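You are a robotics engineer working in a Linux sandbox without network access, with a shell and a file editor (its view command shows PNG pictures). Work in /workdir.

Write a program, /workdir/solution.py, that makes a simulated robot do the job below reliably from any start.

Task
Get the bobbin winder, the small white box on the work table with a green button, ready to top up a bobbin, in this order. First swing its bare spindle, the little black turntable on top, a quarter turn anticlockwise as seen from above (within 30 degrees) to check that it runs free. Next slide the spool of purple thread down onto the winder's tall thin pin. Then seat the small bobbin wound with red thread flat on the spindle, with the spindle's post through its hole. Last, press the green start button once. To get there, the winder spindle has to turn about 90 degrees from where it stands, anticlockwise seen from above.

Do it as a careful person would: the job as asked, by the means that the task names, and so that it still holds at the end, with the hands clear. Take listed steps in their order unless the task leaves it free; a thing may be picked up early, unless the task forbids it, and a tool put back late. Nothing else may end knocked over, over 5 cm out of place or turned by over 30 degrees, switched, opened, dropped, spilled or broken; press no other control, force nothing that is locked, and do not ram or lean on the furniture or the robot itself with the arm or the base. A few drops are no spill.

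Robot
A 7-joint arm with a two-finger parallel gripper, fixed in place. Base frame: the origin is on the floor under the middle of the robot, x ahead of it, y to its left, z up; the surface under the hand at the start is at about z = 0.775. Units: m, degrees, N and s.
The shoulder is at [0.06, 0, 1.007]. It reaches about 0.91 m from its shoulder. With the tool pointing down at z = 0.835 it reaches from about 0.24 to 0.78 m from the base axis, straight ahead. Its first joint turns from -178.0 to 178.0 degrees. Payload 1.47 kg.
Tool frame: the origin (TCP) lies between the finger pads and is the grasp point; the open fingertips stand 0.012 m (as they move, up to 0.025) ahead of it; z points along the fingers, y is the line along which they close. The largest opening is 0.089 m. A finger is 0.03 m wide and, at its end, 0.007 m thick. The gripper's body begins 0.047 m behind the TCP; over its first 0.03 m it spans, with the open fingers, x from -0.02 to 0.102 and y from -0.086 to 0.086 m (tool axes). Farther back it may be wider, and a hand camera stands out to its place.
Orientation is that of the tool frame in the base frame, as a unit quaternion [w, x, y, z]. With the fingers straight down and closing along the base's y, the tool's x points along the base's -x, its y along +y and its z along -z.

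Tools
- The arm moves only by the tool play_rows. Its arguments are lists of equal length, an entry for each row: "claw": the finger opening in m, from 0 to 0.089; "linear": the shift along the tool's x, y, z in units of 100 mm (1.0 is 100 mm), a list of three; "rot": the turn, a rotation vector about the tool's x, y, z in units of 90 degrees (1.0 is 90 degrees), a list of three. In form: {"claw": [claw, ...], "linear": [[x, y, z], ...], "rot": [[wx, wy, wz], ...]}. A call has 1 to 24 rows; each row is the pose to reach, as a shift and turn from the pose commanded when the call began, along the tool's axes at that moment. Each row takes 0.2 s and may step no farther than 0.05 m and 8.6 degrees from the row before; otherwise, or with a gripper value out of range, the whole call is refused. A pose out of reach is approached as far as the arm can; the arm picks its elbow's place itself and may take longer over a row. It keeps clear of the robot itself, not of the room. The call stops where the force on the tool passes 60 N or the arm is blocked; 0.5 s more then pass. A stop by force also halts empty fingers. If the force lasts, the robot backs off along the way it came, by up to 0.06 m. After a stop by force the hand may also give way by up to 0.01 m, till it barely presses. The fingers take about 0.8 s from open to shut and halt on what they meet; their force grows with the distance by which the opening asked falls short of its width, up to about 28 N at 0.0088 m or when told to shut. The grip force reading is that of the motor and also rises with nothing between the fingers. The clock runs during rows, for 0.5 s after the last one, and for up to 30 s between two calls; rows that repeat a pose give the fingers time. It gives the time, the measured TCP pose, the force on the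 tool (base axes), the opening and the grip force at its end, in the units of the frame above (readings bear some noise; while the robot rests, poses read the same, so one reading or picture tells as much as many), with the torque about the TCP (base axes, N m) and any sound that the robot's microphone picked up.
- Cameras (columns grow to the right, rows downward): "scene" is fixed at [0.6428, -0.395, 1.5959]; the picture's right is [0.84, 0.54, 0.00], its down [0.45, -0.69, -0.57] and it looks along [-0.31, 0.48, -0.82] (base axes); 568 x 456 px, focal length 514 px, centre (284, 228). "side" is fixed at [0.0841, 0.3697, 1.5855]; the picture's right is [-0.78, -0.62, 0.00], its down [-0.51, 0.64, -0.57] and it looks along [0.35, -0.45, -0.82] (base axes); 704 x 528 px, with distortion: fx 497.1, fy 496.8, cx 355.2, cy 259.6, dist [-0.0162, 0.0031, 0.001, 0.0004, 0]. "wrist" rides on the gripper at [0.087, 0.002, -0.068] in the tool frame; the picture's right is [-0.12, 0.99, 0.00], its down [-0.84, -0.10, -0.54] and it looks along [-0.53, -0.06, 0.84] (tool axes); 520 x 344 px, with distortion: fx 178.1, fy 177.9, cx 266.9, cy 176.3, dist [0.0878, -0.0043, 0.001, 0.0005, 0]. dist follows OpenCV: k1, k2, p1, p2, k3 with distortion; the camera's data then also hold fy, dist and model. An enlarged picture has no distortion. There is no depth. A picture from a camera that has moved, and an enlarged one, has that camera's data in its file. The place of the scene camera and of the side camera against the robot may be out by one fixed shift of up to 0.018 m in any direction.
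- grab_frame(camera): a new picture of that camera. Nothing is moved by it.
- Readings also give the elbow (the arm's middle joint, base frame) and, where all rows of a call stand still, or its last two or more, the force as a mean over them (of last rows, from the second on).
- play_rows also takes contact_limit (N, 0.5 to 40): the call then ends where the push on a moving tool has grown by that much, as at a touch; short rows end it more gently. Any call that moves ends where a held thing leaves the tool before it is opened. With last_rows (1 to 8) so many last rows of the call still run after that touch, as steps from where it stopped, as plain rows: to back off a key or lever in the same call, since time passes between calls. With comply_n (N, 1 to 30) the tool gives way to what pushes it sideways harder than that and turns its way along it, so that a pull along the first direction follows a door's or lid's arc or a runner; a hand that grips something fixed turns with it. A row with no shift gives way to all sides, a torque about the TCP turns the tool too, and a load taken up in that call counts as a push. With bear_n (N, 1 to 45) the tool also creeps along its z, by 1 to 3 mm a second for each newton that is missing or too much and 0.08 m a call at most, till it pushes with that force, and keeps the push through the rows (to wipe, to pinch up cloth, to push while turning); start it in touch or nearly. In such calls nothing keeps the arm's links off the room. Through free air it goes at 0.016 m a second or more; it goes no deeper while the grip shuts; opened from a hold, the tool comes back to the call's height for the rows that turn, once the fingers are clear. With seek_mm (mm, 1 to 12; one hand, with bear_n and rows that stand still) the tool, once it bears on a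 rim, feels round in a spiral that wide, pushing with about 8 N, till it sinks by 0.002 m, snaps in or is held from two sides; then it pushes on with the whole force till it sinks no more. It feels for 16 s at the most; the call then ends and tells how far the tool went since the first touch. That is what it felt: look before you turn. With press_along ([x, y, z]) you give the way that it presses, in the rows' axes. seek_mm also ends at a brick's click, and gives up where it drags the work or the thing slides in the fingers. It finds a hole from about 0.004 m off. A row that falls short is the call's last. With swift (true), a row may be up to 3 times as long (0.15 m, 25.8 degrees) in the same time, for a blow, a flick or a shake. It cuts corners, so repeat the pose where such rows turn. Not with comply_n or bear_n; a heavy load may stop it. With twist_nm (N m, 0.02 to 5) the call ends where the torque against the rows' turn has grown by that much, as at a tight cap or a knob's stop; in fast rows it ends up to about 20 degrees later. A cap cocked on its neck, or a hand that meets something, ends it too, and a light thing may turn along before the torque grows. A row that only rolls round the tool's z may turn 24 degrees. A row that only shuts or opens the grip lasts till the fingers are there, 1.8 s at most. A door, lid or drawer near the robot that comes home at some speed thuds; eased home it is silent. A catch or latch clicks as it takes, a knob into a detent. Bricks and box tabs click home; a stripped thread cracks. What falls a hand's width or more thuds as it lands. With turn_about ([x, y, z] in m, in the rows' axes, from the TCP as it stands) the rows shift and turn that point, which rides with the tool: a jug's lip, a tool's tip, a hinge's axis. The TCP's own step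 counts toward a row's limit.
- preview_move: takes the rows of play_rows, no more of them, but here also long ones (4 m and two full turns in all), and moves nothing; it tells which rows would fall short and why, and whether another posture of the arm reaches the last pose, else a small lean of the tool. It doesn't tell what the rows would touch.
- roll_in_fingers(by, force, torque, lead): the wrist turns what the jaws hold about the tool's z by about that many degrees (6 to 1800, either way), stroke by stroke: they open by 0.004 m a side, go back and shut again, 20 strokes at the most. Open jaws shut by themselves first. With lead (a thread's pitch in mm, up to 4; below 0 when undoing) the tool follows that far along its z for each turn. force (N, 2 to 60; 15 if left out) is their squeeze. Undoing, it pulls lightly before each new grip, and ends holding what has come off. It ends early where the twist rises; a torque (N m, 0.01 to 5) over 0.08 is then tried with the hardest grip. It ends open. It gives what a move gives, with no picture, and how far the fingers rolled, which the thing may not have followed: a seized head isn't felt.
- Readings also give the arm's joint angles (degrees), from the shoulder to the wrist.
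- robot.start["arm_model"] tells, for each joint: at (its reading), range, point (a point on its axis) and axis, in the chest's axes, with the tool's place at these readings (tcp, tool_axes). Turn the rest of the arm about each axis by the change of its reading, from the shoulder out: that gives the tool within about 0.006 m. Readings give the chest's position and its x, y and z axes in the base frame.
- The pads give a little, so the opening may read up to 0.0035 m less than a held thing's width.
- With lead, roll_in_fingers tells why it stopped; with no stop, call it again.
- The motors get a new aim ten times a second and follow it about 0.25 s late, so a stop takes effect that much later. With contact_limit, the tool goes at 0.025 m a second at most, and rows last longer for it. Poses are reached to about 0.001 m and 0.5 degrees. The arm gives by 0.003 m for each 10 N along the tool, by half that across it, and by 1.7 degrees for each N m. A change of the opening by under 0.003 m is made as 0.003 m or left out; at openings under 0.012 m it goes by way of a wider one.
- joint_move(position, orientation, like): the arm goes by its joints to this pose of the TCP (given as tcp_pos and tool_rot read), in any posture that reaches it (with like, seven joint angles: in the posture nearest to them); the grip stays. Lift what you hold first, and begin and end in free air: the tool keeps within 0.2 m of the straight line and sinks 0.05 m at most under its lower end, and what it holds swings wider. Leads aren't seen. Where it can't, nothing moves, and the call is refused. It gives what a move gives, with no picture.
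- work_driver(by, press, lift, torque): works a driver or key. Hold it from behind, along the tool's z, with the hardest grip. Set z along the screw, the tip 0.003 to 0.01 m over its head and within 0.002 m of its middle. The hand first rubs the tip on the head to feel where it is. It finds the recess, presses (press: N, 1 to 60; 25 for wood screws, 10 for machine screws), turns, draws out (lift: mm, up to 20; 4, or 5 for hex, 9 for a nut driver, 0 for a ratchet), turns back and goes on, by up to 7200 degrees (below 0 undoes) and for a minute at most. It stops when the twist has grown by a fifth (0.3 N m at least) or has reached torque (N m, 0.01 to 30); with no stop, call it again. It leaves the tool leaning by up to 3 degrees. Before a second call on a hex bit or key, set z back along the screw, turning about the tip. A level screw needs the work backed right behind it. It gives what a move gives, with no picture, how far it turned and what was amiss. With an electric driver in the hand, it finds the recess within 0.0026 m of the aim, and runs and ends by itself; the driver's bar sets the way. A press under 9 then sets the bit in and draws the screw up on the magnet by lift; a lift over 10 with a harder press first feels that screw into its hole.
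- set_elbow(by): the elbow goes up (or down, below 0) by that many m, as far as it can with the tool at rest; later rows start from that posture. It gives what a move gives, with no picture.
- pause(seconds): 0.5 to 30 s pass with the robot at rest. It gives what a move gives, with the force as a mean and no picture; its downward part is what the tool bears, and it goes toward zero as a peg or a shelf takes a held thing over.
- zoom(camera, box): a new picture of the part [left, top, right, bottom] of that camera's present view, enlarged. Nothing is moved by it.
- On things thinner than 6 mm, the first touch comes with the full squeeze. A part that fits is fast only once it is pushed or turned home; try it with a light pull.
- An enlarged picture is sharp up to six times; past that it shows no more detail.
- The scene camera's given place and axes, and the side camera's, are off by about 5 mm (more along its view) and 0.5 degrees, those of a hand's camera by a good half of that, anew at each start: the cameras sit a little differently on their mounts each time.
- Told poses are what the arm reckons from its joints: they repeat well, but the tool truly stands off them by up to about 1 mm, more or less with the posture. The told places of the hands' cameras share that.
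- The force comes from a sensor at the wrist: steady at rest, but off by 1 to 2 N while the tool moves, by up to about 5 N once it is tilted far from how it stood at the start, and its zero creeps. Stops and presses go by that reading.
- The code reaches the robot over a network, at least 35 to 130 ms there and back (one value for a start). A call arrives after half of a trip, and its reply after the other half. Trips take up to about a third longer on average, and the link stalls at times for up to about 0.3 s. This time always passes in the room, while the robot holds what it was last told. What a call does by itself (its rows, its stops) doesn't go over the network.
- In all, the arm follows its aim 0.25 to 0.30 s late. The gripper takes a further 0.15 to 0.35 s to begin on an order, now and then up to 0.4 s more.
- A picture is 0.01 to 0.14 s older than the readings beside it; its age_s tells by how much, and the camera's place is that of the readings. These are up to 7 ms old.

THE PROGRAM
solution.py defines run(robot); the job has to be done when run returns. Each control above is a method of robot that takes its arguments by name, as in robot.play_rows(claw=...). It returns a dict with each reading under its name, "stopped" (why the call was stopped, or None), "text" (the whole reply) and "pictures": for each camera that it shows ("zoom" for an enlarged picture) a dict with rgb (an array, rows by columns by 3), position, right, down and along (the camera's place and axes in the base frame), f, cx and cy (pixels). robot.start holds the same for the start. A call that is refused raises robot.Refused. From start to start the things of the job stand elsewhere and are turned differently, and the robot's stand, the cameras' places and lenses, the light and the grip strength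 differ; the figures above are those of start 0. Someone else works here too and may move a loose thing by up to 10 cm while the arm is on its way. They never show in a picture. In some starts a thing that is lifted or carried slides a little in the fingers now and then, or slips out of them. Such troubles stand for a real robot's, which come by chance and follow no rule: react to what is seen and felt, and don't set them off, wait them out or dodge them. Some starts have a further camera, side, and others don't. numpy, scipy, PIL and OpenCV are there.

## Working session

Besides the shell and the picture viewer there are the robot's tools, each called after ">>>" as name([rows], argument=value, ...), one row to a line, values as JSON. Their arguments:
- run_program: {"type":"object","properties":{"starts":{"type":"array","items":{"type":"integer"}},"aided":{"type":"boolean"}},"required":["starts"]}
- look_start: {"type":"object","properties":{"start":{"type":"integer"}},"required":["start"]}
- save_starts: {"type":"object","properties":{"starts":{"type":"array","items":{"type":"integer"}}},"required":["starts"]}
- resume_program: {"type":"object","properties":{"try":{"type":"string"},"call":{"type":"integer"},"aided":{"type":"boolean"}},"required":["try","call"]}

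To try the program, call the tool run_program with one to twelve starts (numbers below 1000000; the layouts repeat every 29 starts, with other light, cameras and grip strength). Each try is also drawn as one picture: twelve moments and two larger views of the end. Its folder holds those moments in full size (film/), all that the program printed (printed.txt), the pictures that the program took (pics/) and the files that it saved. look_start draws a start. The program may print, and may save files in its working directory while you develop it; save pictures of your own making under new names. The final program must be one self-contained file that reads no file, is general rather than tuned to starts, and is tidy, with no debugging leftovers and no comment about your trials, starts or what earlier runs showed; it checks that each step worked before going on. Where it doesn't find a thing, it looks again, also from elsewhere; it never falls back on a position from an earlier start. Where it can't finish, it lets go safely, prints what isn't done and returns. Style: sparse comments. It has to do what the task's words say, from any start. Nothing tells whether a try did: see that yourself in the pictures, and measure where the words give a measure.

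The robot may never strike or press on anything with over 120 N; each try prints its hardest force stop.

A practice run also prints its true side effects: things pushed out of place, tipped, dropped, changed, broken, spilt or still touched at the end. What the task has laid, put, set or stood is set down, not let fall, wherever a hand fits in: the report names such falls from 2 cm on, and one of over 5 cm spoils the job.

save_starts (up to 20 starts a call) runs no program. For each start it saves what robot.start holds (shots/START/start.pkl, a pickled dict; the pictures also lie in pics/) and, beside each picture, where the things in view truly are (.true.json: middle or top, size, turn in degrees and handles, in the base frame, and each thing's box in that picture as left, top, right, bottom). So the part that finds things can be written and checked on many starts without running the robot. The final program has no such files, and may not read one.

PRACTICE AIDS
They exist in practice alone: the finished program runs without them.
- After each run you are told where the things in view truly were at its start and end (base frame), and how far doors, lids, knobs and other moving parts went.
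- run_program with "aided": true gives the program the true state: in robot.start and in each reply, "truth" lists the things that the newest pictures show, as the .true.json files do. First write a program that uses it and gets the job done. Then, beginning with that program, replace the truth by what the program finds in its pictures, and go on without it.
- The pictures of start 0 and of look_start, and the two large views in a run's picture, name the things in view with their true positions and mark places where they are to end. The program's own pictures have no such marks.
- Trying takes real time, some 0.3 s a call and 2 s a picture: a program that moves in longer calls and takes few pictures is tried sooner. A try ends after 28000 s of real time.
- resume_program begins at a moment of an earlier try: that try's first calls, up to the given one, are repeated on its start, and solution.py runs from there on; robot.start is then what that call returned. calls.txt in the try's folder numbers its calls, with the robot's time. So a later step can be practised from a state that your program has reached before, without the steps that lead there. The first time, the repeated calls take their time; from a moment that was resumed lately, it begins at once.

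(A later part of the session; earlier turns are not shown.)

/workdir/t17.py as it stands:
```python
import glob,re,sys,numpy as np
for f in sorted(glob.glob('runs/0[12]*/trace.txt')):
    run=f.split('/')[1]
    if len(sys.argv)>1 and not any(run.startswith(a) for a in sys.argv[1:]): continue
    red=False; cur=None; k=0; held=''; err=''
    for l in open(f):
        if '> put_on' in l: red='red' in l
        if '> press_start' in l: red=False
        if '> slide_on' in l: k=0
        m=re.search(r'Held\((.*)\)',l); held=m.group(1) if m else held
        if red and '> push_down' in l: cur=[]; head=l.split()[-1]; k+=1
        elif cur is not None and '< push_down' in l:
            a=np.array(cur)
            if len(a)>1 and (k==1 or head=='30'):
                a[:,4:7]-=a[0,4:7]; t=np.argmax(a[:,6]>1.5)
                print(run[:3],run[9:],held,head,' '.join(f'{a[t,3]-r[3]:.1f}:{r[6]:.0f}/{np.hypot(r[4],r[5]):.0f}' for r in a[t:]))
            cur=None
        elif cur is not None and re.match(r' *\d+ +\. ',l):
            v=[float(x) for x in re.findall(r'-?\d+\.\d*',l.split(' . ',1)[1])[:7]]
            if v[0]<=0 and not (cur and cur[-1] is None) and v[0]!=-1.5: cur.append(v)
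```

>>> run_program(starts=[89,94,95,96,97,98,99,100,101,116], aided=true)

```text
start 89: the program ran to its end; ended at 511 s after 303 calls; force stops 0; side effects: none; picture: runs/027_start89/film.png
truly, at the start (base frame, m): winder spindle middle [0.445, 0.548, 0.79], turned to -0.0 degrees (shut 0.0, open 360.0); thread spool middle [0.272, 0.56, 0.769], turned 126.0 degrees; winder spool pin top [0.519, 0.49, 0.787], turned -128.0 degrees; wound bobbin middle [0.272, 0.493, 0.748], turned 162.0 degrees; winder bobbin seat top [0.445, 0.548, 0.789], turned -128.0 degrees; winder start button middle [0.463, 0.499, 0.79], slid to -0.0 (shut 0.0, open 0.003); lid middle [0.416, 0.141, 0.858], turned -141.0 degrees; bead jar middle [0.416, 0.141, 0.816], turned -141.0 degrees; bobbin winder plug middle [0.577, 0.304, 0.807], turned 142.0 degrees; cream hoop middle [0.622, 0.112, 0.778], turned -89.0 degrees
truly, at the end (base frame, m): winder spindle middle [0.445, 0.548, 0.79], turned to 92.3 degrees (shut 0.0, open 360.0); thread spool middle [0.521, 0.491, 0.814], turned 149.0 degrees; winder spool pin top [0.519, 0.49, 0.787], turned -128.0 degrees; wound bobbin middle [0.445, 0.548, 0.795], turned -101.0 degrees; winder bobbin seat top [0.445, 0.548, 0.789], turned -128.0 degrees; winder start button middle [0.463, 0.499, 0.79], slid to -0.0 (shut 0.0, open 0.003); snap press lever middle [0.259, 0.656, 0.971], turned to -0.0 degrees (shut 0.0, open 50.0); lid middle [0.416, 0.141, 0.858], turned -141.0 degrees; bead jar middle [0.416, 0.141, 0.816], turned -141.0 degrees
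truly, parts that move: winder spindle turns from 0 (shut) to 360 (open) degrees: -0 at the start, -0 to 92.9 on the way, 92.3 at the end; winder start button slides from 0 (shut) to 3 (open) mm: -0 at the start, -0 to 3 on the way, -0 at the end; snap press lever turns from 0 (shut) to 50 (open) degrees: -0 at the start, -0 to -0 on the way, -0 at the end; press ram slides from 0 (shut) to 24 (open) mm: -0 at the start, -0 to -0 on the way, -0 at the end; sewing machine presser foot slides from 0 (shut) to 18 (open) mm: 0.3 at the start, 0.3 to 0.3 on the way, 0.3 at the end
The winder is ready and started.
END calls 303 pictures 70

start 94: the program ran to its end; ended at 824 s after 498 calls; force stops 0; side effects: none; picture: runs/027_start94/film.png
truly, at the start (base frame, m): winder spindle middle [0.656, -0.026, 0.785], turned to -0.0 degrees (shut 0.0, open 360.0); thread spool middle [0.294, 0.128, 0.765], turned -144.0 degrees; winder spool pin top [0.664, -0.121, 0.783], turned -175.0 degrees; wound bobbin middle [0.533, -0.039, 0.744], turned 151.0 degrees; winder bobbin seat top [0.656, -0.026, 0.785], turned -175.0 degrees; winder start button middle [0.633, -0.073, 0.785], slid to -0.0 (shut 0.0, open 0.003); snap press lever middle [0.609, 0.183, 0.967], turned to -0.0 degrees (shut 0.0, open 50.0); snap stud middle [0.497, 0.39, 0.745], turned -176.0 degrees; snap stud middle [0.495, 0.422, 0.745], turned -176.0 degrees; stud dish middle [0.512, 0.407, 0.744], turned -176.0 degrees; thread spool middle [0.546, 0.276, 0.765], turned -146.0 degrees; snap stud middle [0.529, 0.392, 0.745], turned -176.0 degrees; snap stud middle [0.527, 0.424, 0.745], turned -176.0 degrees; thread spool middle [0.6, 0.295, 0.765], turned 176.0 degrees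; press ram middle [0.63, 0.167, 0.859], slid to -0.0 (shut 0.0, open 0.024); card blank middle [0.553, 0.502, 0.738], turned -173.0 degrees
truly, at the end (base frame, m): winder spindle middle [0.655, -0.026, 0.785], turned to 89.3 degrees (shut 0.0, open 360.0); thread spool middle [0.664, -0.122, 0.81], turned 109.0 degrees; winder spool pin top [0.664, -0.121, 0.783], turned -175.0 degrees; wound bobbin middle [0.656, -0.026, 0.791], turned 163.0 degrees; winder bobbin seat top [0.655, -0.026, 0.785], turned -175.0 degrees; winder start button middle [0.632, -0.073, 0.785], slid to -0.0 (shut 0.0, open 0.003); snap press lever middle [0.609, 0.183, 0.967], turned to -0.0 degrees (shut 0.0, open 50.0); lid middle [0.393, -0.301, 0.854], turned 157.0 degrees; press ram middle [0.63, 0.167, 0.859], slid to -0.0 (shut 0.0, open 0.024); thread spool middle [0.556, 0.031, 0.765], turned 43.0 degrees
truly, parts that move: winder spindle turns from 0 (shut) to 360 (open) degrees: -0 at the start, -0 to 90.4 on the way, 89.3 at the end; winder start button slides from 0 (shut) to 3 (open) mm: -0 at the start, -0 to 3 on the way, -0 at the end; snap press lever turns from 0 (shut) to 50 (open) degrees: -0 at the start, -0 to -0 on the way, -0 at the end; press ram slides from 0 (shut) to 24 (open) mm: -0 at the start, -0 to -0 on the way, -0 at the end
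Trying to slide the spool onto the pin: the purple spool slipped out of the fingers.
Trying to slide the spool onto the pin: the purple spool slipped out of the fingers.
Trying to seat the bobbin: the red bobbin slipped out of the fingers.
Trying to seat the bobbin: the fingers missed the red bobbin.
The winder is ready and started.
END calls 498 pictures 133

start 95: the program ran to its end; ended at 1009 s after 565 calls; force stops 0; side effects: none; picture: runs/027_start95/film.png
truly, at the start (base frame, m): winder spindle middle [0.645, -0.064, 0.796], turned to -0.0 degrees (shut 0.0, open 360.0); thread spool middle [0.377, -0.095, 0.776], turned -69.0 degrees; winder spool pin top [0.642, -0.159, 0.794], turned 179.0 degrees; wound bobbin middle [0.47, 0.372, 0.755], turned -171.0 degrees; winder bobbin seat top [0.645, -0.064, 0.796], turned 179.0 degrees; winder start button middle [0.616, -0.108, 0.797], slid to -0.0 (shut 0.0, open 0.003); lid middle [0.324, -0.312, 0.865], turned -141.0 degrees; bead jar middle [0.324, -0.312, 0.823], turned -141.0 degrees; bobbin winder plug middle [0.529, -0.316, 0.814], turned 89.0 degrees; cream hoop middle [0.424, -0.529, 0.785], turned -114.0 degrees; bead dish middle [0.617, -0.455, 0.794], turned 167.0 degrees; bobbin winder cord middle [0.654, -0.286, 0.791]
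truly, at the end (base frame, m): winder spindle middle [0.645, -0.064, 0.796], turned to 92.6 degrees (shut 0.0, open 360.0); thread spool middle [0.643, -0.161, 0.821], turned -115.0 degrees; winder spool pin top [0.642, -0.159, 0.794], turned 179.0 degrees; wound bobbin middle [0.645, -0.064, 0.802], turned -77.0 degrees; winder bobbin seat top [0.645, -0.064, 0.796], turned 179.0 degrees; winder start button middle [0.617, -0.108, 0.797], slid to -0.0 (shut 0.0, open 0.003); snap press lever middle [0.619, 0.149, 0.978], turned to -0.0 degrees (shut 0.0, open 50.0); press ram middle [0.639, 0.131, 0.871], slid to -0.0 (shut 0.0, open 0.024); lid middle [0.324, -0.312, 0.865], turned -141.0 degrees; thread spool middle [0.551, 0.003, 0.776], turned 37.0 degrees
truly, parts that move: winder spindle turns from 0 (shut) to 360 (open) degrees: -0 at the start, -0 to 92.8 on the way, 92.6 at the end; winder start button slides from 0 (shut) to 3 (open) mm: -0 at the start, -0 to 3 on the way, -0 at the end; snap press lever turns from 0 (shut) to 50 (open) degrees: -0 at the start, -0 to -0 on the way, -0 at the end; press ram slides from 0 (shut) to 24 (open) mm: -0 at the start, -0 to -0 on the way, -0 at the end; sewing machine foot lever turns from 0 (shut) to 55 (open) degrees: 0.8 at the start, 0.8 to 0.8 on the way, 0.8 at the end
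Trying to slide the spool onto the pin: the purple spool slipped out of the fingers.
Trying to slide the spool onto the pin: the purple spool needs another grip.
Trying to slide the spool onto the pin: the purple spool slipped out of the fingers.
Trying to slide the spool onto the pin: the purple spool needs another grip.
Trying to seat the bobbin: the red bobbin slipped out of the fingers.
The winder is ready and started.
END calls 565 pictures 164

start 96: the program ran to its end; ended at 430 s after 281 calls; force stops 0; side effects: none; picture: runs/027_start96/film.png
truly, at the start (base frame, m): winder spindle middle [0.449, 0.504, 0.795], turned to -0.0 degrees (shut 0.0, open 360.0); thread spool middle [0.174, 0.53, 0.775], turned -90.0 degrees; winder spool pin top [0.521, 0.442, 0.793], turned -131.0 degrees; wound bobbin middle [0.342, 0.358, 0.754], turned -14.0 degrees; winder bobbin seat top [0.449, 0.504, 0.795], turned -131.0 degrees; winder start button middle [0.466, 0.454, 0.796], slid to -0.0 (shut 0.0, open 0.003); lid middle [0.431, 0.16, 0.864], turned -83.0 degrees; bead jar middle [0.431, 0.16, 0.822], turned -83.0 degrees; bobbin winder plug middle [0.569, 0.254, 0.813], turned 139.0 degrees; cream hoop middle [0.579, 0.075, 0.784], turned -7.0 degrees; bobbin winder cord middle [0.626, 0.369, 0.79]; bobbin winder middle [0.483, 0.474, 0.793], turned -131.0 degrees; thread spool middle [0.338, 0.475, 0.775], turned 88.0 degrees; quilted coaster middle [0.746, 0.009, 0.776], turned -104.0 degrees
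truly, at the end (base frame, m): winder spindle middle [0.449, 0.504, 0.795], turned to 91.6 degrees (shut 0.0, open 360.0); thread spool middle [0.523, 0.441, 0.82], turned -69.0 degrees; winder spool pin top [0.521, 0.442, 0.793], turned -131.0 degrees; wound bobbin middle [0.449, 0.504, 0.801], turned -26.0 degrees; winder bobbin seat top [0.449, 0.504, 0.795], turned -131.0 degrees; winder start button middle [0.466, 0.454, 0.796], slid to -0.0 (shut 0.0, open 0.003); snap press lever middle [0.269, 0.62, 0.977], turned to -0.0 degrees (shut 0.0, open 50.0); lid middle [0.431, 0.16, 0.864], turned -83.0 degrees; bead jar middle [0.431, 0.16, 0.822], turned -83.0 degrees; press ram middle [0.296, 0.624, 0.869], slid to -0.0 (shut 0.0, open 0.024)
truly, parts that move: winder spindle turns from 0 (shut) to 360 (open) degrees: -0 at the start, -0 to 91.7 on the way, 91.6 at the end; winder start button slides from 0 (shut) to 3 (open) mm: -0 at the start, -0 to 3 on the way, -0 at the end; snap press lever turns from 0 (shut) to 50 (open) degrees: -0 at the start, -0 to -0 on the way, -0 at the end; press ram slides from 0 (shut) to 24 (open) mm: -0 at the start, -0 to -0 on the way, -0 at the end; sewing machine foot lever turns from 0 (shut) to 55 (open) degrees: 0.8 at the start, 0.8 to 0.8 on the way, 0.8 at the end
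The winder is ready and started.
END calls 281 pictures 72

start 97: the program ran to its end; ended at 440 s after 282 calls; force stops 0; side effects: none; picture: runs/027_start97/film.png
truly, at the start (base frame, m): winder spindle middle [0.631, -0.044, 0.783], turned to -0.0 degrees (shut 0.0, open 360.0); thread spool middle [0.525, 0.099, 0.763], turned -143.0 degrees; winder spool pin top [0.632, -0.139, 0.781], turned -179.0 degrees; wound bobbin middle [0.494, 0.19, 0.742], turned -43.0 degrees; winder bobbin seat top [0.631, -0.044, 0.783], turned -179.0 degrees; winder start button middle [0.605, -0.089, 0.783], slid to -0.0 (shut 0.0, open 0.003); snap press lever middle [0.599, 0.168, 0.965], turned to -0.0 degrees (shut 0.0, open 50.0); press ram middle [0.62, 0.151, 0.857], slid to -0.0 (shut 0.0, open 0.024); thread spool middle [0.544, 0.265, 0.763], turned -150.0 degrees; thread spool middle [0.598, 0.281, 0.763], turned 172.0 degrees; snap stud middle [0.518, 0.381, 0.742], turned 172.0 degrees; snap stud middle [0.551, 0.377, 0.742], turned 172.0 degrees; stud dish middle [0.537, 0.395, 0.742], turned 172.0 degrees; thread spool middle [0.653, 0.266, 0.763], turned 5.0 degrees; snap stud middle [0.523, 0.414, 0.742], turned 172.0 degrees; snap stud middle [0.556, 0.41, 0.742], turned 172.0 degrees
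truly, at the end (base frame, m): winder spindle middle [0.631, -0.044, 0.783], turned to 90.8 degrees (shut 0.0, open 360.0); thread spool middle [0.633, -0.139, 0.808], turned -128.0 degrees; winder spool pin top [0.632, -0.139, 0.781], turned -179.0 degrees; wound bobbin middle [0.631, -0.044, 0.789], turned 35.0 degrees; winder bobbin seat top [0.631, -0.044, 0.783], turned -179.0 degrees; winder start button middle [0.605, -0.089, 0.783], slid to -0.0 (shut 0.0, open 0.003); snap press lever middle [0.599, 0.168, 0.965], turned to -0.0 degrees (shut 0.0, open 50.0); press ram middle [0.62, 0.151, 0.857], slid to -0.0 (shut 0.0, open 0.024); thread spool middle [0.536, 0.02, 0.763], turned 39.0 degrees; bobbin winder plug middle [0.524, -0.3, 0.801], turned 91.0 degrees; lid middle [0.301, -0.322, 0.852], turned -161.0 degrees
truly, parts that move: winder spindle turns from 0 (shut) to 360 (open) degrees: -0 at the start, -0 to 90.8 on the way, 90.8 at the end; winder start button slides from 0 (shut) to 3 (open) mm: -0 at the start, -0 to 3 on the way, -0 at the end; snap press lever turns from 0 (shut) to 50 (open) degrees: -0 at the start, -0 to -0 on the way, -0 at the end; press ram slides from 0 (shut) to 24 (open) mm: -0 at the start, -0 to -0 on the way, -0 at the end
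The winder is ready and started.
END calls 282 pictures 68

start 98: the program ran to its end; ended at 683 s after 414 calls; force stops 0; side effects: none; picture: runs/027_start98/film.png
truly, at the start (base frame, m): winder spindle middle [0.554, 0.439, 0.786], turned to -0.0 degrees (shut 0.0, open 360.0); thread spool middle [0.239, 0.576, 0.766], turned -174.0 degrees; winder spool pin top [0.62, 0.371, 0.784], turned -136.0 degrees; wound bobbin middle [0.399, 0.492, 0.745], turned 29.0 degrees; winder bobbin seat top [0.554, 0.439, 0.786], turned -136.0 degrees; winder start button middle [0.566, 0.388, 0.787], slid to -0.0 (shut 0.0, open 0.003); lid middle [0.52, 0.11, 0.855], turned -137.0 degrees; bead jar middle [0.52, 0.11, 0.813], turned -137.0 degrees; bobbin winder plug middle [0.652, 0.18, 0.804], turned 134.0 degrees; thread spool middle [0.441, 0.42, 0.766], turned 83.0 degrees; bobbin winder middle [0.586, 0.407, 0.784], turned -136.0 degrees; snap press lever middle [0.385, 0.571, 0.968], turned to -0.0 degrees (shut 0.0, open 50.0); cream hoop middle [0.701, -0.01, 0.775], turned -74.0 degrees
truly, at the end (base frame, m): winder spindle middle [0.554, 0.439, 0.786], turned to 89.8 degrees (shut 0.0, open 360.0); thread spool middle [0.619, 0.371, 0.811], turned -51.0 degrees; winder spool pin top [0.62, 0.371, 0.784], turned -136.0 degrees; wound bobbin middle [0.554, 0.439, 0.792], turned 29.0 degrees; winder bobbin seat top [0.554, 0.439, 0.786], turned -136.0 degrees; winder start button middle [0.566, 0.388, 0.787], slid to -0.0 (shut 0.0, open 0.003); snap press lever middle [0.385, 0.571, 0.968], turned to -0.0 degrees (shut 0.0, open 50.0); lid middle [0.52, 0.11, 0.855], turned -137.0 degrees; bead jar middle [0.52, 0.11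, 0.813], turned -137.0 degrees
truly, parts that move: winder spindle turns from 0 (shut) to 360 (open) degrees: -0 at the start, -0 to 90.5 on the way, 89.8 at the end; winder start button slides from 0 (shut) to 3 (open) mm: -0 at the start, -0 to 3 on the way, -0 at the end; snap press lever turns from 0 (shut) to 50 (open) degrees: -0 at the start, -0 to -0 on the way, -0 at the end; press ram slides from 0 (shut) to 24 (open) mm: -0 at the start, -0 to -0 on the way, -0 at the end; sewing machine foot lever turns from 0 (shut) to 55 (open) degrees: 0.8 at the start, 0.8 to 0.8 on the way, 0.8 at the end
Trying to slide the spool onto the pin: the purple spool slipped out of the fingers.
Trying to slide the spool onto the pin: the purple spool needs another grip.
The winder is ready and started.
END calls 414 pictures 111

start 99: the program ran to its end; ended at 425 s after 282 calls; force stops 0; side effects: none; picture: runs/027_start99/film.png
truly, at the start (base frame, m): winder spindle middle [0.498, 0.493, 0.785], turned to -0.0 degrees (shut 0.0, open 360.0); thread spool middle [0.061, 0.409, 0.765], turned -147.0 degrees; winder spool pin top [0.571, 0.433, 0.783], turned -129.0 degrees; wound bobbin middle [0.427, 0.419, 0.744], turned -13.0 degrees; winder bobbin seat top [0.498, 0.493, 0.785], turned -129.0 degrees; winder start button middle [0.515, 0.444, 0.786], slid to -0.0 (shut 0.0, open 0.003); snap press lever middle [0.314, 0.604, 0.967], turned to -0.0 degrees (shut 0.0, open 50.0); press ram middle [0.341, 0.609, 0.86], slid to -0.0 (shut 0.0, open 0.024); thread spool middle [0.387, 0.461, 0.765], turned 89.0 degrees; lid middle [0.51, 0.095, 0.854], turned -117.0 degrees; bobbin winder middle [0.533, 0.465, 0.783], turned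 -129.0 degrees; thread spool middle [0.204, 0.624, 0.765], turned -100.0 degrees; bead jar middle [0.51, 0.095, 0.812], turned -117.0 degrees
truly, at the end (base frame, m): winder spindle middle [0.498, 0.494, 0.785], turned to 90.1 degrees (shut 0.0, open 360.0); thread spool middle [0.571, 0.434, 0.81], turned -152.0 degrees; winder spool pin top [0.571, 0.433, 0.783], turned -130.0 degrees; wound bobbin middle [0.498, 0.494, 0.791], turned -23.0 degrees; winder bobbin seat top [0.498, 0.494, 0.785], turned -130.0 degrees; winder start button middle [0.516, 0.444, 0.786], slid to -0.0 (shut 0.0, open 0.003); snap press lever middle [0.314, 0.604, 0.967], turned to -0.0 degrees (shut 0.0, open 50.0); lid middle [0.51, 0.095, 0.854], turned -117.0 degrees; press ram middle [0.341, 0.609, 0.86], slid to -0.0 (shut 0.0, open 0.024)
truly, parts that move: winder spindle turns from 0 (shut) to 360 (open) degrees: -0 at the start, -0 to 90.5 on the way, 90.1 at the end; winder start button slides from 0 (shut) to 3 (open) mm: -0 at the start, -0 to 3 on the way, -0 at the end; snap press lever turns from 0 (shut) to 50 (open) degrees: -0 at the start, -0 to -0 on the way, -0 at the end; press ram slides from 0 (shut) to 24 (open) mm: -0 at the start, -0 to -0 on the way, -0 at the end
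The winder is ready and started.
END calls 282 pictures 73

start 100: the program ran to its end; ended at 437 s after 291 calls; force stops 0; side effects: none; picture: runs/027_start100/film.png
truly, at the start (base frame, m): winder spindle middle [0.554, 0.454, 0.798], turned to -0.0 degrees (shut 0.0, open 360.0); thread spool middle [0.422, 0.214, 0.778], turned -102.0 degrees; winder spool pin top [0.624, 0.39, 0.796], turned -133.0 degrees; wound bobbin middle [0.229, 0.454, 0.757], turned 37.0 degrees; winder bobbin seat top [0.554, 0.454, 0.798], turned -133.0 degrees; winder start button middle [0.569, 0.404, 0.799], slid to -0.0 (shut 0.0, open 0.003); snap press lever middle [0.378, 0.577, 0.98], turned to -0.0 degrees (shut 0.0, open 50.0); thread spool middle [0.27, 0.604, 0.778], turned -104.0 degrees; snap stud middle [0.194, 0.649, 0.757], turned -122.0 degrees; snap stud middle [0.165, 0.668, 0.757], turned -122.0 degrees; stud dish middle [0.189, 0.673, 0.757], turned -122.0 degrees; press ram middle [0.405, 0.58, 0.872], slid to -0.0 (shut 0.0, open 0.024); snap stud middle [0.213, 0.679, 0.757], turned -122.0 degrees; snap stud middle [0.184, 0.697, 0.757], turned -122.0 degrees; thread spool middle [0.296, 0.654, 0.778], turned -142.0 degrees; card blank middle [0.067, 0.772, 0.751], turned -141.0 degrees
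truly, at the end (base frame, m): winder spindle middle [0.554, 0.454, 0.798], turned to 93.4 degrees (shut 0.0, open 360.0); thread spool middle [0.624, 0.388, 0.823], turned -113.0 degrees; winder spool pin top [0.624, 0.39, 0.796], turned -133.0 degrees; wound bobbin middle [0.554, 0.454, 0.804], turned 30.0 degrees; winder bobbin seat top [0.554, 0.454, 0.798], turned -133.0 degrees; winder start button middle [0.569, 0.404, 0.799], slid to -0.0 (shut 0.0, open 0.003); snap press lever middle [0.378, 0.577, 0.98], turned to -0.0 degrees (shut 0.0, open 50.0); lid middle [0.519, 0.034, 0.867], turned -136.0 degrees
truly, parts that move: winder spindle turns from 0 (shut) to 360 (open) degrees: -0 at the start, -0 to 95.3 on the way, 93.4 at the end; winder start button slides from 0 (shut) to 3 (open) mm: -0 at the start, -0 to 3 on the way, -0 at the end; snap press lever turns from 0 (shut) to 50 (open) degrees: -0 at the start, -0 to -0 on the way, -0 at the end; press ram slides from 0 (shut) to 24 (open) mm: -0 at the start, -0 to -0 on the way, -0 at the end
The winder is ready and started.
END calls 291 pictures 75

start 101: the program ran to its end; ended at 579 s after 341 calls; force stops 0; side effects: none; picture: runs/027_start101/film.png
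truly, at the start (base frame, m): winder spindle middle [0.509, 0.504, 0.783], turned to -0.0 degrees (shut 0.0, open 360.0); thread spool middle [0.325, 0.213, 0.763], turned -141.0 degrees; winder spool pin top [0.581, 0.442, 0.781], turned -131.0 degrees; wound bobbin middle [0.042, 0.446, 0.742], turned -47.0 degrees; winder bobbin seat top [0.509, 0.504, 0.783], turned -131.0 degrees; winder start button middle [0.526, 0.455, 0.783], slid to -0.0 (shut 0.0, open 0.003); snap press lever middle [0.329, 0.62, 0.965], turned to -0.0 degrees (shut 0.0, open 50.0); lid middle [0.514, 0.118, 0.852], turned -150.0 degrees; thread spool middle [0.398, 0.475, 0.763], turned 88.0 degrees; bead jar middle [0.514, 0.118, 0.809], turned -150.0 degrees; press ram middle [0.355, 0.624, 0.857], slid to -0.0 (shut 0.0, open 0.024)
truly, at the end (base frame, m): winder spindle middle [0.509, 0.505, 0.783], turned to 90.1 degrees (shut 0.0, open 360.0); thread spool middle [0.582, 0.443, 0.808], turned -141.0 degrees; winder spool pin top [0.581, 0.443, 0.781], turned -131.0 degrees; wound bobbin middle [0.509, 0.505, 0.789], turned 79.0 degrees; winder bobbin seat top [0.509, 0.505, 0.783], turned -131.0 degrees; winder start button middle [0.526, 0.455, 0.783], slid to -0.0 (shut 0.0, open 0.003); snap press lever middle [0.329, 0.62, 0.965], turned to -0.0 degrees (shut 0.0, open 50.0); lid middle [0.514, 0.118, 0.852], turned -150.0 degrees
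truly, parts that move: winder spindle turns from 0 (shut) to 360 (open) degrees: -0 at the start, -0 to 90.3 on the way, 90.1 at the end; winder start button slides from 0 (shut) to 3 (open) mm: -0 at the start, -0 to 3 on the way, -0 at the end; snap press lever turns from 0 (shut) to 50 (open) degrees: -0 at the start, -0 to -0 on the way, -0 at the end; press ram slides from 0 (shut) to 24 (open) mm: -0 at the start, -0 to -0 on the way, -0 at the end; sewing machine presser foot slides from 0 (shut) to 18 (open) mm: 0.3 at the start, 0.3 to 0.3 on the way, 0.3 at the end
Trying to slide the spool onto the pin: the purple spool is no longer where it was.
The winder is ready and started.
END calls 341 pictures 88

start 116: the program ran to its end; ended at 450 s after 293 calls; force stops 0; side effects: none; picture: runs/027_start116/film.png
truly, at the start (base frame, m): winder spindle middle [0.643, -0.044, 0.795], turned to -0.0 degrees (shut 0.0, open 360.0); thread spool middle [0.323, 0.037, 0.775], turned 49.0 degrees; winder spool pin top [0.645, -0.139, 0.793], turned -179.0 degrees; wound bobbin middle [0.346, 0.232, 0.754], turned -96.0 degrees; winder bobbin seat top [0.643, -0.044, 0.795], turned -179.0 degrees; winder start button middle [0.617, -0.09, 0.796], slid to -0.0 (shut 0.0, open 0.003); lid middle [0.364, -0.312, 0.864], turned 135.0 degrees; bead jar middle [0.364, -0.312, 0.822], turned 135.0 degrees; bobbin winder plug middle [0.538, -0.301, 0.813], turned 91.0 degrees; cream hoop middle [0.439, -0.446, 0.784], turned -54.0 degrees; bobbin winder cord middle [0.662, -0.265, 0.79]; bobbin winder middle [0.644, -0.089, 0.793], turned -179.0 degrees; thread spool middle [0.546, 0.019, 0.775], turned 40.0 degrees
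truly, at the end (base frame, m): winder spindle middle [0.643, -0.044, 0.795], turned to 91.9 degrees (shut 0.0, open 360.0); thread spool middle [0.646, -0.14, 0.82], turned -2.0 degrees; winder spool pin top [0.645, -0.139, 0.793], turned -179.0 degrees; wound bobbin middle [0.643, -0.044, 0.801], turned -108.0 degrees; winder bobbin seat top [0.643, -0.044, 0.795], turned -179.0 degrees; winder start button middle [0.617, -0.09, 0.796], slid to -0.0 (shut 0.0, open 0.003); snap press lever middle [0.608, 0.167, 0.977], turned to -0.0 degrees (shut 0.0, open 50.0); press ram middle [0.628, 0.151, 0.87], slid to -0.0 (shut 0.0, open 0.024); lid middle [0.364, -0.312, 0.864], turned 135.0 degrees; thread spool middle [0.546, 0.019, 0.775], turned 40.0 degrees
truly, parts that move: winder spindle turns from 0 (shut) to 360 (open) degrees: -0 at the start, -0 to 92 on the way, 91.9 at the end; winder start button slides from 0 (shut) to 3 (open) mm: -0 at the start, -0 to 3 on the way, -0 at the end; snap press lever turns from 0 (shut) to 50 (open) degrees: -0 at the start, -0 to -0 on the way, -0 at the end; press ram slides from 0 (shut) to 24 (open) mm: -0 at the start, -0 to -0 on the way, -0 at the end
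The winder is ready and started.
END calls 293 pictures 69
```

```bash
cd /workdir && rm -rf src_v4; cp -r src src_v4; grep -n -B12 -A3 "missed" runs/027_start94/trace.txt | cut -c1-200 | sed 's/ \+/ /g'; awk '/missed/{f=1} f' runs/027_start94/trace.txt | grep -A10 "> pick_up" | cut -c1-200 | sed 's/ \+/ /g'; for r in runs/027*; do grep -B4 "solve_mount" $r/trace.txt | grep -v "<" | cut -c1-150| sed 's/ \+/ /g' | tr '\n' ' '; grep -c "> push_down" $r/trace.txt; done; grep -h "left the tool" runs/027*/trace.txt | cut -c1-170 | sed 's/ \+/ /g; s/; the commanded pose is now the measured one//'
```

```text
201- 338 < survey = #98 (21s)
202- 338 > inspect red [565.7 -48. 754.9] -116
203- 342 - go_to_best list84 = Opt(0.06 Pose([565.7 -48. 864.9] h-110 l0.0) w40) clear 3.10 j[-29 16 24 117 -8 49 111] t587.6 
204- 343 - locate #107 red [565.7 -48. 754.9] 0.04 = Fix(red [564.1 -42.9 744.3] tilt 0.9 m0.66 #107 err[31.1 -3.9 0.3]) 
205- 344 - locate #108 red [564.1 -42.9 744.3] 0.008 = Fix(red [564.1 -42.9 744.3] tilt 0.2 m0.78 #108 err[31.1 -3.9 0.3]) 
206- 344 < inspect = Fix(red [564.1 -42.9 744.3] tilt 0.2 m0.78 #108 err[31.1 -3.9 0.3]) (3s)
207- 344 < find = Fix(red [564.1 -42.9 744.3] tilt 0.2 m0.78 #108 err[31.1 -3.9 0.3]) (25s)
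208- 344 > pick_up Fix(red [564.1 -42.9 744.3] tilt 0.2 m0.78 #108 err[31.1 -3.9 0.3]) -116 1
209- 348 - go_to_best list2444 = Opt(-0.84 Pose([564.1 -42.9 830.4] h-89 l0.0) w34) clear 1.55 j[-29 19 26 119 -12 44 93] t595.9 
210- 349 - locate #109 red [564.1 -42.9 744.3] 0.008 = Fix(red [564.5 -42.7 744.1] tilt 0.2 m0.78 #109 err[31.5 -3.7 0.1]) 
211- 351 - settle [564.5 -42.7 765.2] [ 0. 0. 65.] 0.0006 = None [-0.56, 0.19, 0.28] 
212- 353 - locate #110 red [564.5 -42.7 744.1] 0.008 = None 
213:Trying to seat the bobbin: the fingers missed the red bobbin.
214- 354 > recover 
215- 358 > put_on red 2
216- 358 > find red [564.1 -42. 891. ] -16.04
 385 > pick_up Fix(red [506.1 -2.6 744.8] tilt 0.2 m0.73 #124 err[-26.9 36.4 0.8]) -16.04 2
 390 - go_to_best list4324 = Opt(0.22 Pose([498.5 -7.5 830.9] h-147 l0.0) w34) clear 1.42 j[ -9 6 8 134 -1 40 147] t678.2 
 391 - locate #125 red [506.1 -2.6 744.8] 0.008 = Fix(red [505.9 -2.4 744.2] tilt 0.2 m0.79 #125 err[-27.1 36.6 0.2]) 
 393 - settle [498.3 -7.2 765.3] [ 0. 0. 65.] 0.0006 = None [0.01, 0.39, 0.98] 
 395 - locate #126 red [505.9 -2.4 744.2] 0.008 = Fix(red [506. -2.7 744.1] tilt 0.3 m0.75 #126 err[-27. 36.3 0.1]) 
 397 > slide_on 
 397 > stand_over 0 0.011
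 397 - route Pose([497.8 -7.6 796. ] h-147 l0.1) [Pose([545.5 -21.6 881.2] h-147 l0.1), Pose([655.4 -25.9 881.2] h-122 l0.0)] 0.3s
 401 - go_to_best list84 = Opt(0.07 Pose([655.4 -25.9 881.2] h-122 l0.0) w40) clear 2.78 j[-11 29 11 92 -6 59 124] t696.3 
 402 - locate #127 green [643.9 -49.5 788.2] 0.05 = Fix(green [632.6 -73. 787.6] tilt 0.0 m0.81 #127) 
 402 - locate #127 dark [632.5 -73.1 788.2] 0.05248 [[ 0. 0. 1000.]] = Fix(dark [656.1 -25.5 783.8] tilt 0.0 m0.91 #127 err[ 0.1 0.5 -1.2]) 
 77 . -3.6 [555.2 454.6 819.8] [-1.6 -1.6 5.7] 0.0348   78 . 1.2 [555.2 454.6 819.9] [-0.1 -0.4 2.4] 0.0345   79 - solve_mount list7 list7 [554.8 454.3 797.6] = [-3.6 -3. 4.6 3.4 -2.3 0.6]  4
 77 . -3.6 [509. 504.8 805.5] [-2.8 -2.6 8.2] 0.034   78 . 1.3 [509. 504.8 805.5] [-1. -0.6 4.2] 0.034   79 - solve_mount list7 list7 [508.7 504.5 783.2] = [-0.4 -0.2 -0.4 1.7 -2.3 0. ]  4
 76 . -3.6 [644. -43.9 818.1] [-1.8 -0.2 8.3] 0.0344   77 . 1.5 [644. -43.9 818.2] [-0.9 0.1 3.1] 0.034   78 - solve_mount list7 list7 [643.2 -43.7 795.9] = [-1.2 -1.1 0. 0.6 1.2 0.2]  4
 74 . -3.6 [445.2 548.7 811.8] [-1.3 -2. 5.6] 0.034   75 . 1.2 [445.1 548.6 811.9] [-0.5 -0.6 2.6] 0.0337   76 - solve_mount list7 list7 [444.6 548.1 789.6] = [-0.3 -1.1 -0.9 -1.1 -1.5 0.4]  5
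 75 . -3.6 [656.2 -25.9 807.4] [-2.8 0.6 6.3] 0.0344   76 . 1.3 [656.2 -26. 807.5] [-1.1 0.1 2.5] 0.0341   77 - solve_mount list7 list7 [655.7 -26.2 785.2] = [ 0.5 -1.4 -4.7 -1.7 -0.6 0.4]  5
 101 . -3.6 [646.6 -63.6 817.2] [-3.3 0.1 8.5] 0.0344   102 . 1.5 [646.6 -63.6 817.3] [-0.8 -0. 2.6] 0.0336   103 - solve_mount list7 list7 [645.8 -64.1 795. ] = [-7.6 0.3 4.2 -1.3 -3.2 -0. ]  5
 73 . -3.6 [448.9 505. 817.5] [-0.5 -1.5 9.1] 0.0347   74 . 2.0 [449. 504.9 817.6] [ 0.3 -0.6 2.3] 0.0344   75 - solve_mount list7 list7 [449.2 504.2 795.3] = [-1. 1.8 -3.4 -0.5 1.8 -0.5]  4
 75 . -3.6 [632.3 -44.1 805.2] [-4.3 0.5 8.9] 0.0339   76 . 1.4 [632.2 -44.3 805.3] [-0.8 -0. 2.4] 0.0336   77 - solve_mount list7 list7 [631.8 -44.3 783. ] = [-4.1 -2.6 -1.5 1.8 -4.2 0.5]  4
 74 . -3.6 [554. 439.9 808.4] [-2.3 -2.3 7.5] 0.0343   75 . 1.5 [554. 439.7 808.5] [-0.3 -0.5 2.5] 0.034   76 - solve_mount list7 list7 [553.7 439.4 786.2] = [ 0.3 1.1 -2.6 -4. -0.3 -0.2]  4
 74 . -3.6 [498.6 493.3 807.6] [-1.3 -2. 5.5] 0.034   75 . 1.1 [498.9 493.4 807.3] [-0.2 -0.5 2.2] 0.0336   76 - solve_mount list7 list7 [497.8 493. 785. ] = [-0.4 -3.7 -3.5 -1.9 1.2 0.5]  4
 147 ! play_rows stopped in row 19: the held thing left the tool None [0.5365, 0.0298, 0.8716] [-0.4, -0.2, 0.2]
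 194 ! play_rows stopped in row 14: the held thing left the tool thud [0.4784, 0.0159, 0.9131] [0.1, -0.7, 0.2]
 314 ! play_rows stopped in row 7: the held thing left the tool None [0.596, -0.0317, 0.8388] [-0.1, -0.5, 0.0]
 179 ! play_rows stopped in row 12: the held thing left the tool None [0.5265, -0.1329, 0.8785] [0.1, 0.0, 0.2]
 274 ! play_rows stopped in row 12: the held thing left the tool thud [0.5379, -0.1092, 0.8719] [-0.2, 0.0, 0.1]
 447 ! play_rows stopped in row 9: the held thing left the tool thud [0.4019, 0.1267, 0.8915] [0.3, -0.2, 0.3]
 151 ! play_rows stopped in row 20: the held thing left the tool thud [0.5465, 0.3681, 0.9158] [-0.4, -0.1, 0.3]
```

```bash
cd /workdir && sed -n 1,40p runs/027_start95/trace.txt | cut -c1-170 | sed 's/ \+/ /g'; for r in 89 94 95; do grep "< look_at_seat" runs/027_start$r/trace.txt | sed 's/ \+/ /g'; done; python3 t17.py 027 | cut -c1-250
```

```text
 0 > turn_spindle 0
 1 ~ spindle -0.0 179.0 bobbin -171.0 [-0.02, -0.01, 0.0]
 1 > find_winder 
 3 - locate #2 green [595.9 -93.7 822.3] 0.02 = Fix(green [ 621.6 -122.1 795. ] tilt 0.0 m0.91 #2) 
 3 - locate #2 dark [598.6 -95.6 822.3] 0.05248 [[ 0. 0. 1000.]] = Fix(dark [658.7 -86.5 782.4] tilt 0.0 m0.91 #2 err[ 13.7 -22.5 -13.6]) 
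 3 - see_winder #2 [595.9 -93.7 822.3] 0.02 = True [658.7, -86.56, 782.43] 1.0189 -1.97 pin -0.0000-0.0950j 
 3 > survey [ 629.6 -131.4 785.4]
 8 - go_to_best [Opt(0.00 Pose([ 474.1 -92.1 1195.9] h-13 l32.0) w89)] = Opt(0.00 Pose([ 474.1 -92.1 1195.9] h-13 l32.0) w89) clear 12.95 j[ -4 -32 -6 121 -6 59
 23 < survey = #4 (20s)
 23 - locate #4 green [ 629.6 -131.4 785.4] 0.12 = Fix(green [ 619.8 -108.6 814.4] tilt 0.0 m0.85 #4) 
 23 - locate #4 dark [ 626.4 -108.7 785.4] 0.05248 [[ 0. 0. 1000.]] = Fix(dark [653.3 -62.9 791.6] tilt 0.0 m0.97 #4 err[ 8.3 1.1 -4.4]) 
 23 - see_winder #4 [ 629.6 -131.4 785.4] 0.12 = True [653.28, -62.91, 791.6] 1.0318 -1.39 pin -0.0000-0.0950j 
 23 > calibrate 
 23 > stand_over 0 0
 28 - go_to_best list84 = Opt(0.04 Pose([653.3 -62.9 876.6] h-126 l0.0) w40) clear 2.74 j[-12 29 7 92 -4 58 122] t54.8 
 29 - locate #13 green [638.8 -85.8 794.6] 0.05 = Fix(green [ 611.5 -116. 805.4] tilt 0.0 m0.58 #13) 
 29 - locate #13 dark [ 612.4 -115. 794.6] 0.05248 [[ 0. 0. 1000.]] = Fix(dark [640.1 -70.8 798.6] tilt 0.0 m0.89 #13 err[-4.9 -6.8 2.6]) 
 29 - see_winder #13 [638.8 -85.8 794.6] 0.05 = True [640.06, -70.78, 798.64] 1.0103 -1.27 pin -0.0000-0.0950j 
 29 > survey [ 611.8 -115.6 801.6]
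 34 - go_to_best [Opt(0.00 Pose([ 475.8 -83.1 1212.1] h-12 l32.0) w89)] = Opt(0.00 Pose([ 475.8 -83.1 1212.1] h-12 l32.0) w89) clear 12.66 j[ -5 -31 -4 118 -4 6
 49 < survey = #15 (21s)
 53 - go_to_best list84 = Opt(0.05 Pose([640.1 -70.8 883.6] h-82 l0.0) w40) clear 2.91 j[-12 27 6 96 -3 58 77] t103.5 
 54 - locate #24 green [625.9 -93.2 801.6] 0.05 = Fix(green [ 618.5 -117.1 803.6] tilt 0.0 m0.86 #24) 
 54 - locate #24 dark [ 618.1 -116.6 801.6] 0.05248 [[ 0. 0. 1000.]] = Fix(dark [646.3 -71.6 798.5] tilt 0.0 m0.93 #24 err[ 1.3 -7.6 2.5]) 
 54 - see_winder #24 [625.9 -93.2 801.6] 0.05 = True [646.27, -71.6, 798.52] 1.0109 -1.08 pin -0.0000-0.0950j 
 54 < stand_over = [646.3 -71.6 798.5] (22s)
 57 - go_to_best list84 = Opt(0.00 Pose([646.3 -71.6 863.5] h-142 l0.0) w40) clear 1.25 j[ -3 29 -5 96 3 56 133] t108.8 
 58 - locate #25 dark [646.3 -71.6 798.5] 0.012 = Fix(dark [638.5 -69.4 799.2] tilt 0.0 m0.90 #25 err[-6.5 -5.4 3.2]) 
 61 - go_to_best list84 = Opt(0.00 Pose([646.3 -71.6 948.5] h-97 l0.0) w40) clear 3.41 j[-8 24 1 88 0 68 90] t113.4 
 62 - locate #26 dark [646.3 -71.6 798.5] 0.012 = Fix(dark [644.3 -72.4 799.3] tilt 0.0 m0.89 #26 err[-0.7 -8.4 3.3]) 
 65 - go_to_best list84 = Opt(0.00 Pose([646.3 -71.6 863.5] h-52 l0.0) w40) clear 1.25 j[-15 29 10 95 -6 56 48] t118.3 
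 66 - locate #27 dark [646.3 -71.6 798.5] 0.012 = Fix(dark [649.6 -70.2 799.2] tilt 0.0 m0.96 #27 err[ 4.6 -6.2 3.2]) 
 69 - go_to_best list84 = Opt(0.00 Pose([646.3 -71.6 948.5] h-7 l0.0) w40) clear 3.41 j[-21 25 17 88 -8 68 5] t123.0 
 70 - locate #28 dark [646.3 -71.6 798.5] 0.012 = Fix(dark [653.1 -64.4 799.2] tilt 0.0 m0.90 #28 err[ 8.1 -0.4 3.2]) 
 73 - go_to_best list84 = Opt(0.00 Pose([646.3 -71.6 863.5] h38 l0.0) w40) clear 1.25 j[-25 31 22 95 -13 57 -36] t127.8 
 74 - locate #29 dark [646.3 -71.6 798.5] 0.012 = Fix(dark [650.9 -58.5 799.3] tilt 0.0 m0.92 #29 err[5.9 5.5 3.3]) 
 78 - go_to_best list84 = Opt(0.00 Pose([646.3 -71.6 948.5] h83 l0.0) w40) clear 3.41 j[-23 26 20 88 -9 69 -85] t133.9 
 79 - locate #30 dark [646.3 -71.6 798.5] 0.012 = Fix(dark [645.1 -55.8 799. ] tilt 0.0 m0.90 #30 err[0.1 8.2 3. ]) 
 82 - go_to_best list84 = Opt(0.00 Pose([646.3 -71.6 863.5] h128 l0.0) w40) clear 1.25 j[ -28 31 25 95 -15 57 -125] t138.7 
 83 - locate #31 dark [646.3 -71.6 798.5] 0.012 = Fix(dark [639.1 -57.9 799.3] tilt 0.0 m0.91 #31 err[-5.9 6.1 3.3]) 
 179 < look_at_seat = Fix(purple [520.9 491. 814.6] tilt 0.3 m0.69 #47 err[-0.1 -0. 0.6]) 
 255 < look_at_seat = Fix(red [444.7 547.6 797.5] tilt 0.5 m0.77 #68 err[-0.3 -0.4 1.5]) 
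 271 < look_at_seat = Fix(red [444.9 548.2 796.1] tilt 0.5 m0.77 #69 err[-0.1 0.2 1.1]) 
 271 < look_at_seat = Fix(purple [ 663.5 -122.4 809.3] tilt -0.1 m0.59 #78 err[-0.5 -0.4 -1.7]) 
 441 < look_at_seat = Fix(red [655.2 -25.9 798.4] tilt 1.8 m0.82 #131 err[-0.8 0.1 0.4]) 
 469 < look_at_seat = Fix(red [655.5 -26.1 791.2] tilt 1.1 m0.81 #132 err[-0.5 -0.1 0.2]) 
 402 < look_at_seat = Fix(purple [ 643.6 -159.2 820.6] tilt 0.4 m0.68 #124 err[ 0.6 1.8 -0.4]) 
 524 < look_at_seat = Fix(red [643.9 -64.4 802.4] tilt 0.5 m0.67 #162 err[-1.1 -0.4 0.4]) 
 538 < look_at_seat = Fix(red [644.1 -64.3 802.2] tilt 0.3 m0.68 #163 err[-0.9 -0.3 0.2]) 
027 100 [-0.08, 0.0, 20.95] -0.2 18 0.0:2/0 1.5:2/1 3.9:2/1 6.4:2/1 8.4:2/1 9.2:5/2 9.3:7/3 9.3:9/2 9.3:12/2 9.3:15/4 9.6:16/2 11.9:16/1 11.9:18/1
027 101 [-9.41, 0.0, 20.69] -0.0 18 0.0:3/1 0.2:4/2 1.1:6/1 1.6:9/2 2.2:10/2 2.6:12/3 4.1:13/2 6.0:13/2 8.2:13/0 10.3:13/1 10.8:14/1 10.9:16/2 10.9:20/2 10.9:23/4
027 116 [-0.47, -0.0, 19.19] 0.5 18 0.0:2/0 1.2:6/2 2.2:8/3 2.7:9/2 4.5:9/2 6.3:9/1 8.9:9/1 10.3:9/1 11.0:13/2 11.0:14/2 11.0:19/4
027 89 [-0.03, 0.0, 23.46] 0.1 18 0.0:2/0 1.7:2/0 3.9:2/0 4.9:3/1 4.9:6/2 5.0:8/2 5.0:10/1 5.0:13/3
027 94 [-9.18, -0.0, 22.03] 0.2 18 0.0:3/1 0.0:5/3 0.1:9/3 0.4:11/3 0.5:13/3 0.7:15/2 1.0:17/2 1.4:20/3 2.1:22/2 4.4:22/1 5.5:23/2 7.2:23/0 7.4:25/2 7.9:28/3 8.3:31/4 10.0:32/2 13.0:28/2 13.7:31/0
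027 95 [-0.22, 0.0, 20.8] 0.3 18 0.0:2/1 1.1:3/2 3.2:4/2 5.3:4/1 7.7:4/0 9.7:3/1 9.8:8/4 9.8:10/3 9.8:12/1 9.8:15/3 9.9:19/3
027 96 [0.64, 0.0, 21.28] -0.0 18 0.0:5/1 0.5:7/1 1.5:8/1 2.6:10/2 4.6:10/2 6.8:10/2 8.7:10/1 10.1:11/1 10.1:14/1 10.2:16/3 11.2:18/4
027 97 [4.56, 0.0, 23.29] -11.6 18 0.0:3/0 1.8:3/1 3.1:3/1 5.8:3/0 8.5:3/1 8.6:5/1 8.6:9/2 8.6:14/5
027 98 [-9.86, -0.0, 21.37] -0.0 18 0.0:2/1 0.9:4/1 2.7:5/1 4.7:5/1 6.9:5/1 8.8:5/1 9.6:8/2 9.7:9/1 9.7:12/3 9.7:16/3
027 99 [0.39, -0.0, 21.95] 0.2 18 0.0:3/1 1.6:4/1 4.3:3/0 6.3:4/1 8.3:3/0 8.9:5/2 8.9:8/2 8.9:11/3 8.9:13/3
```

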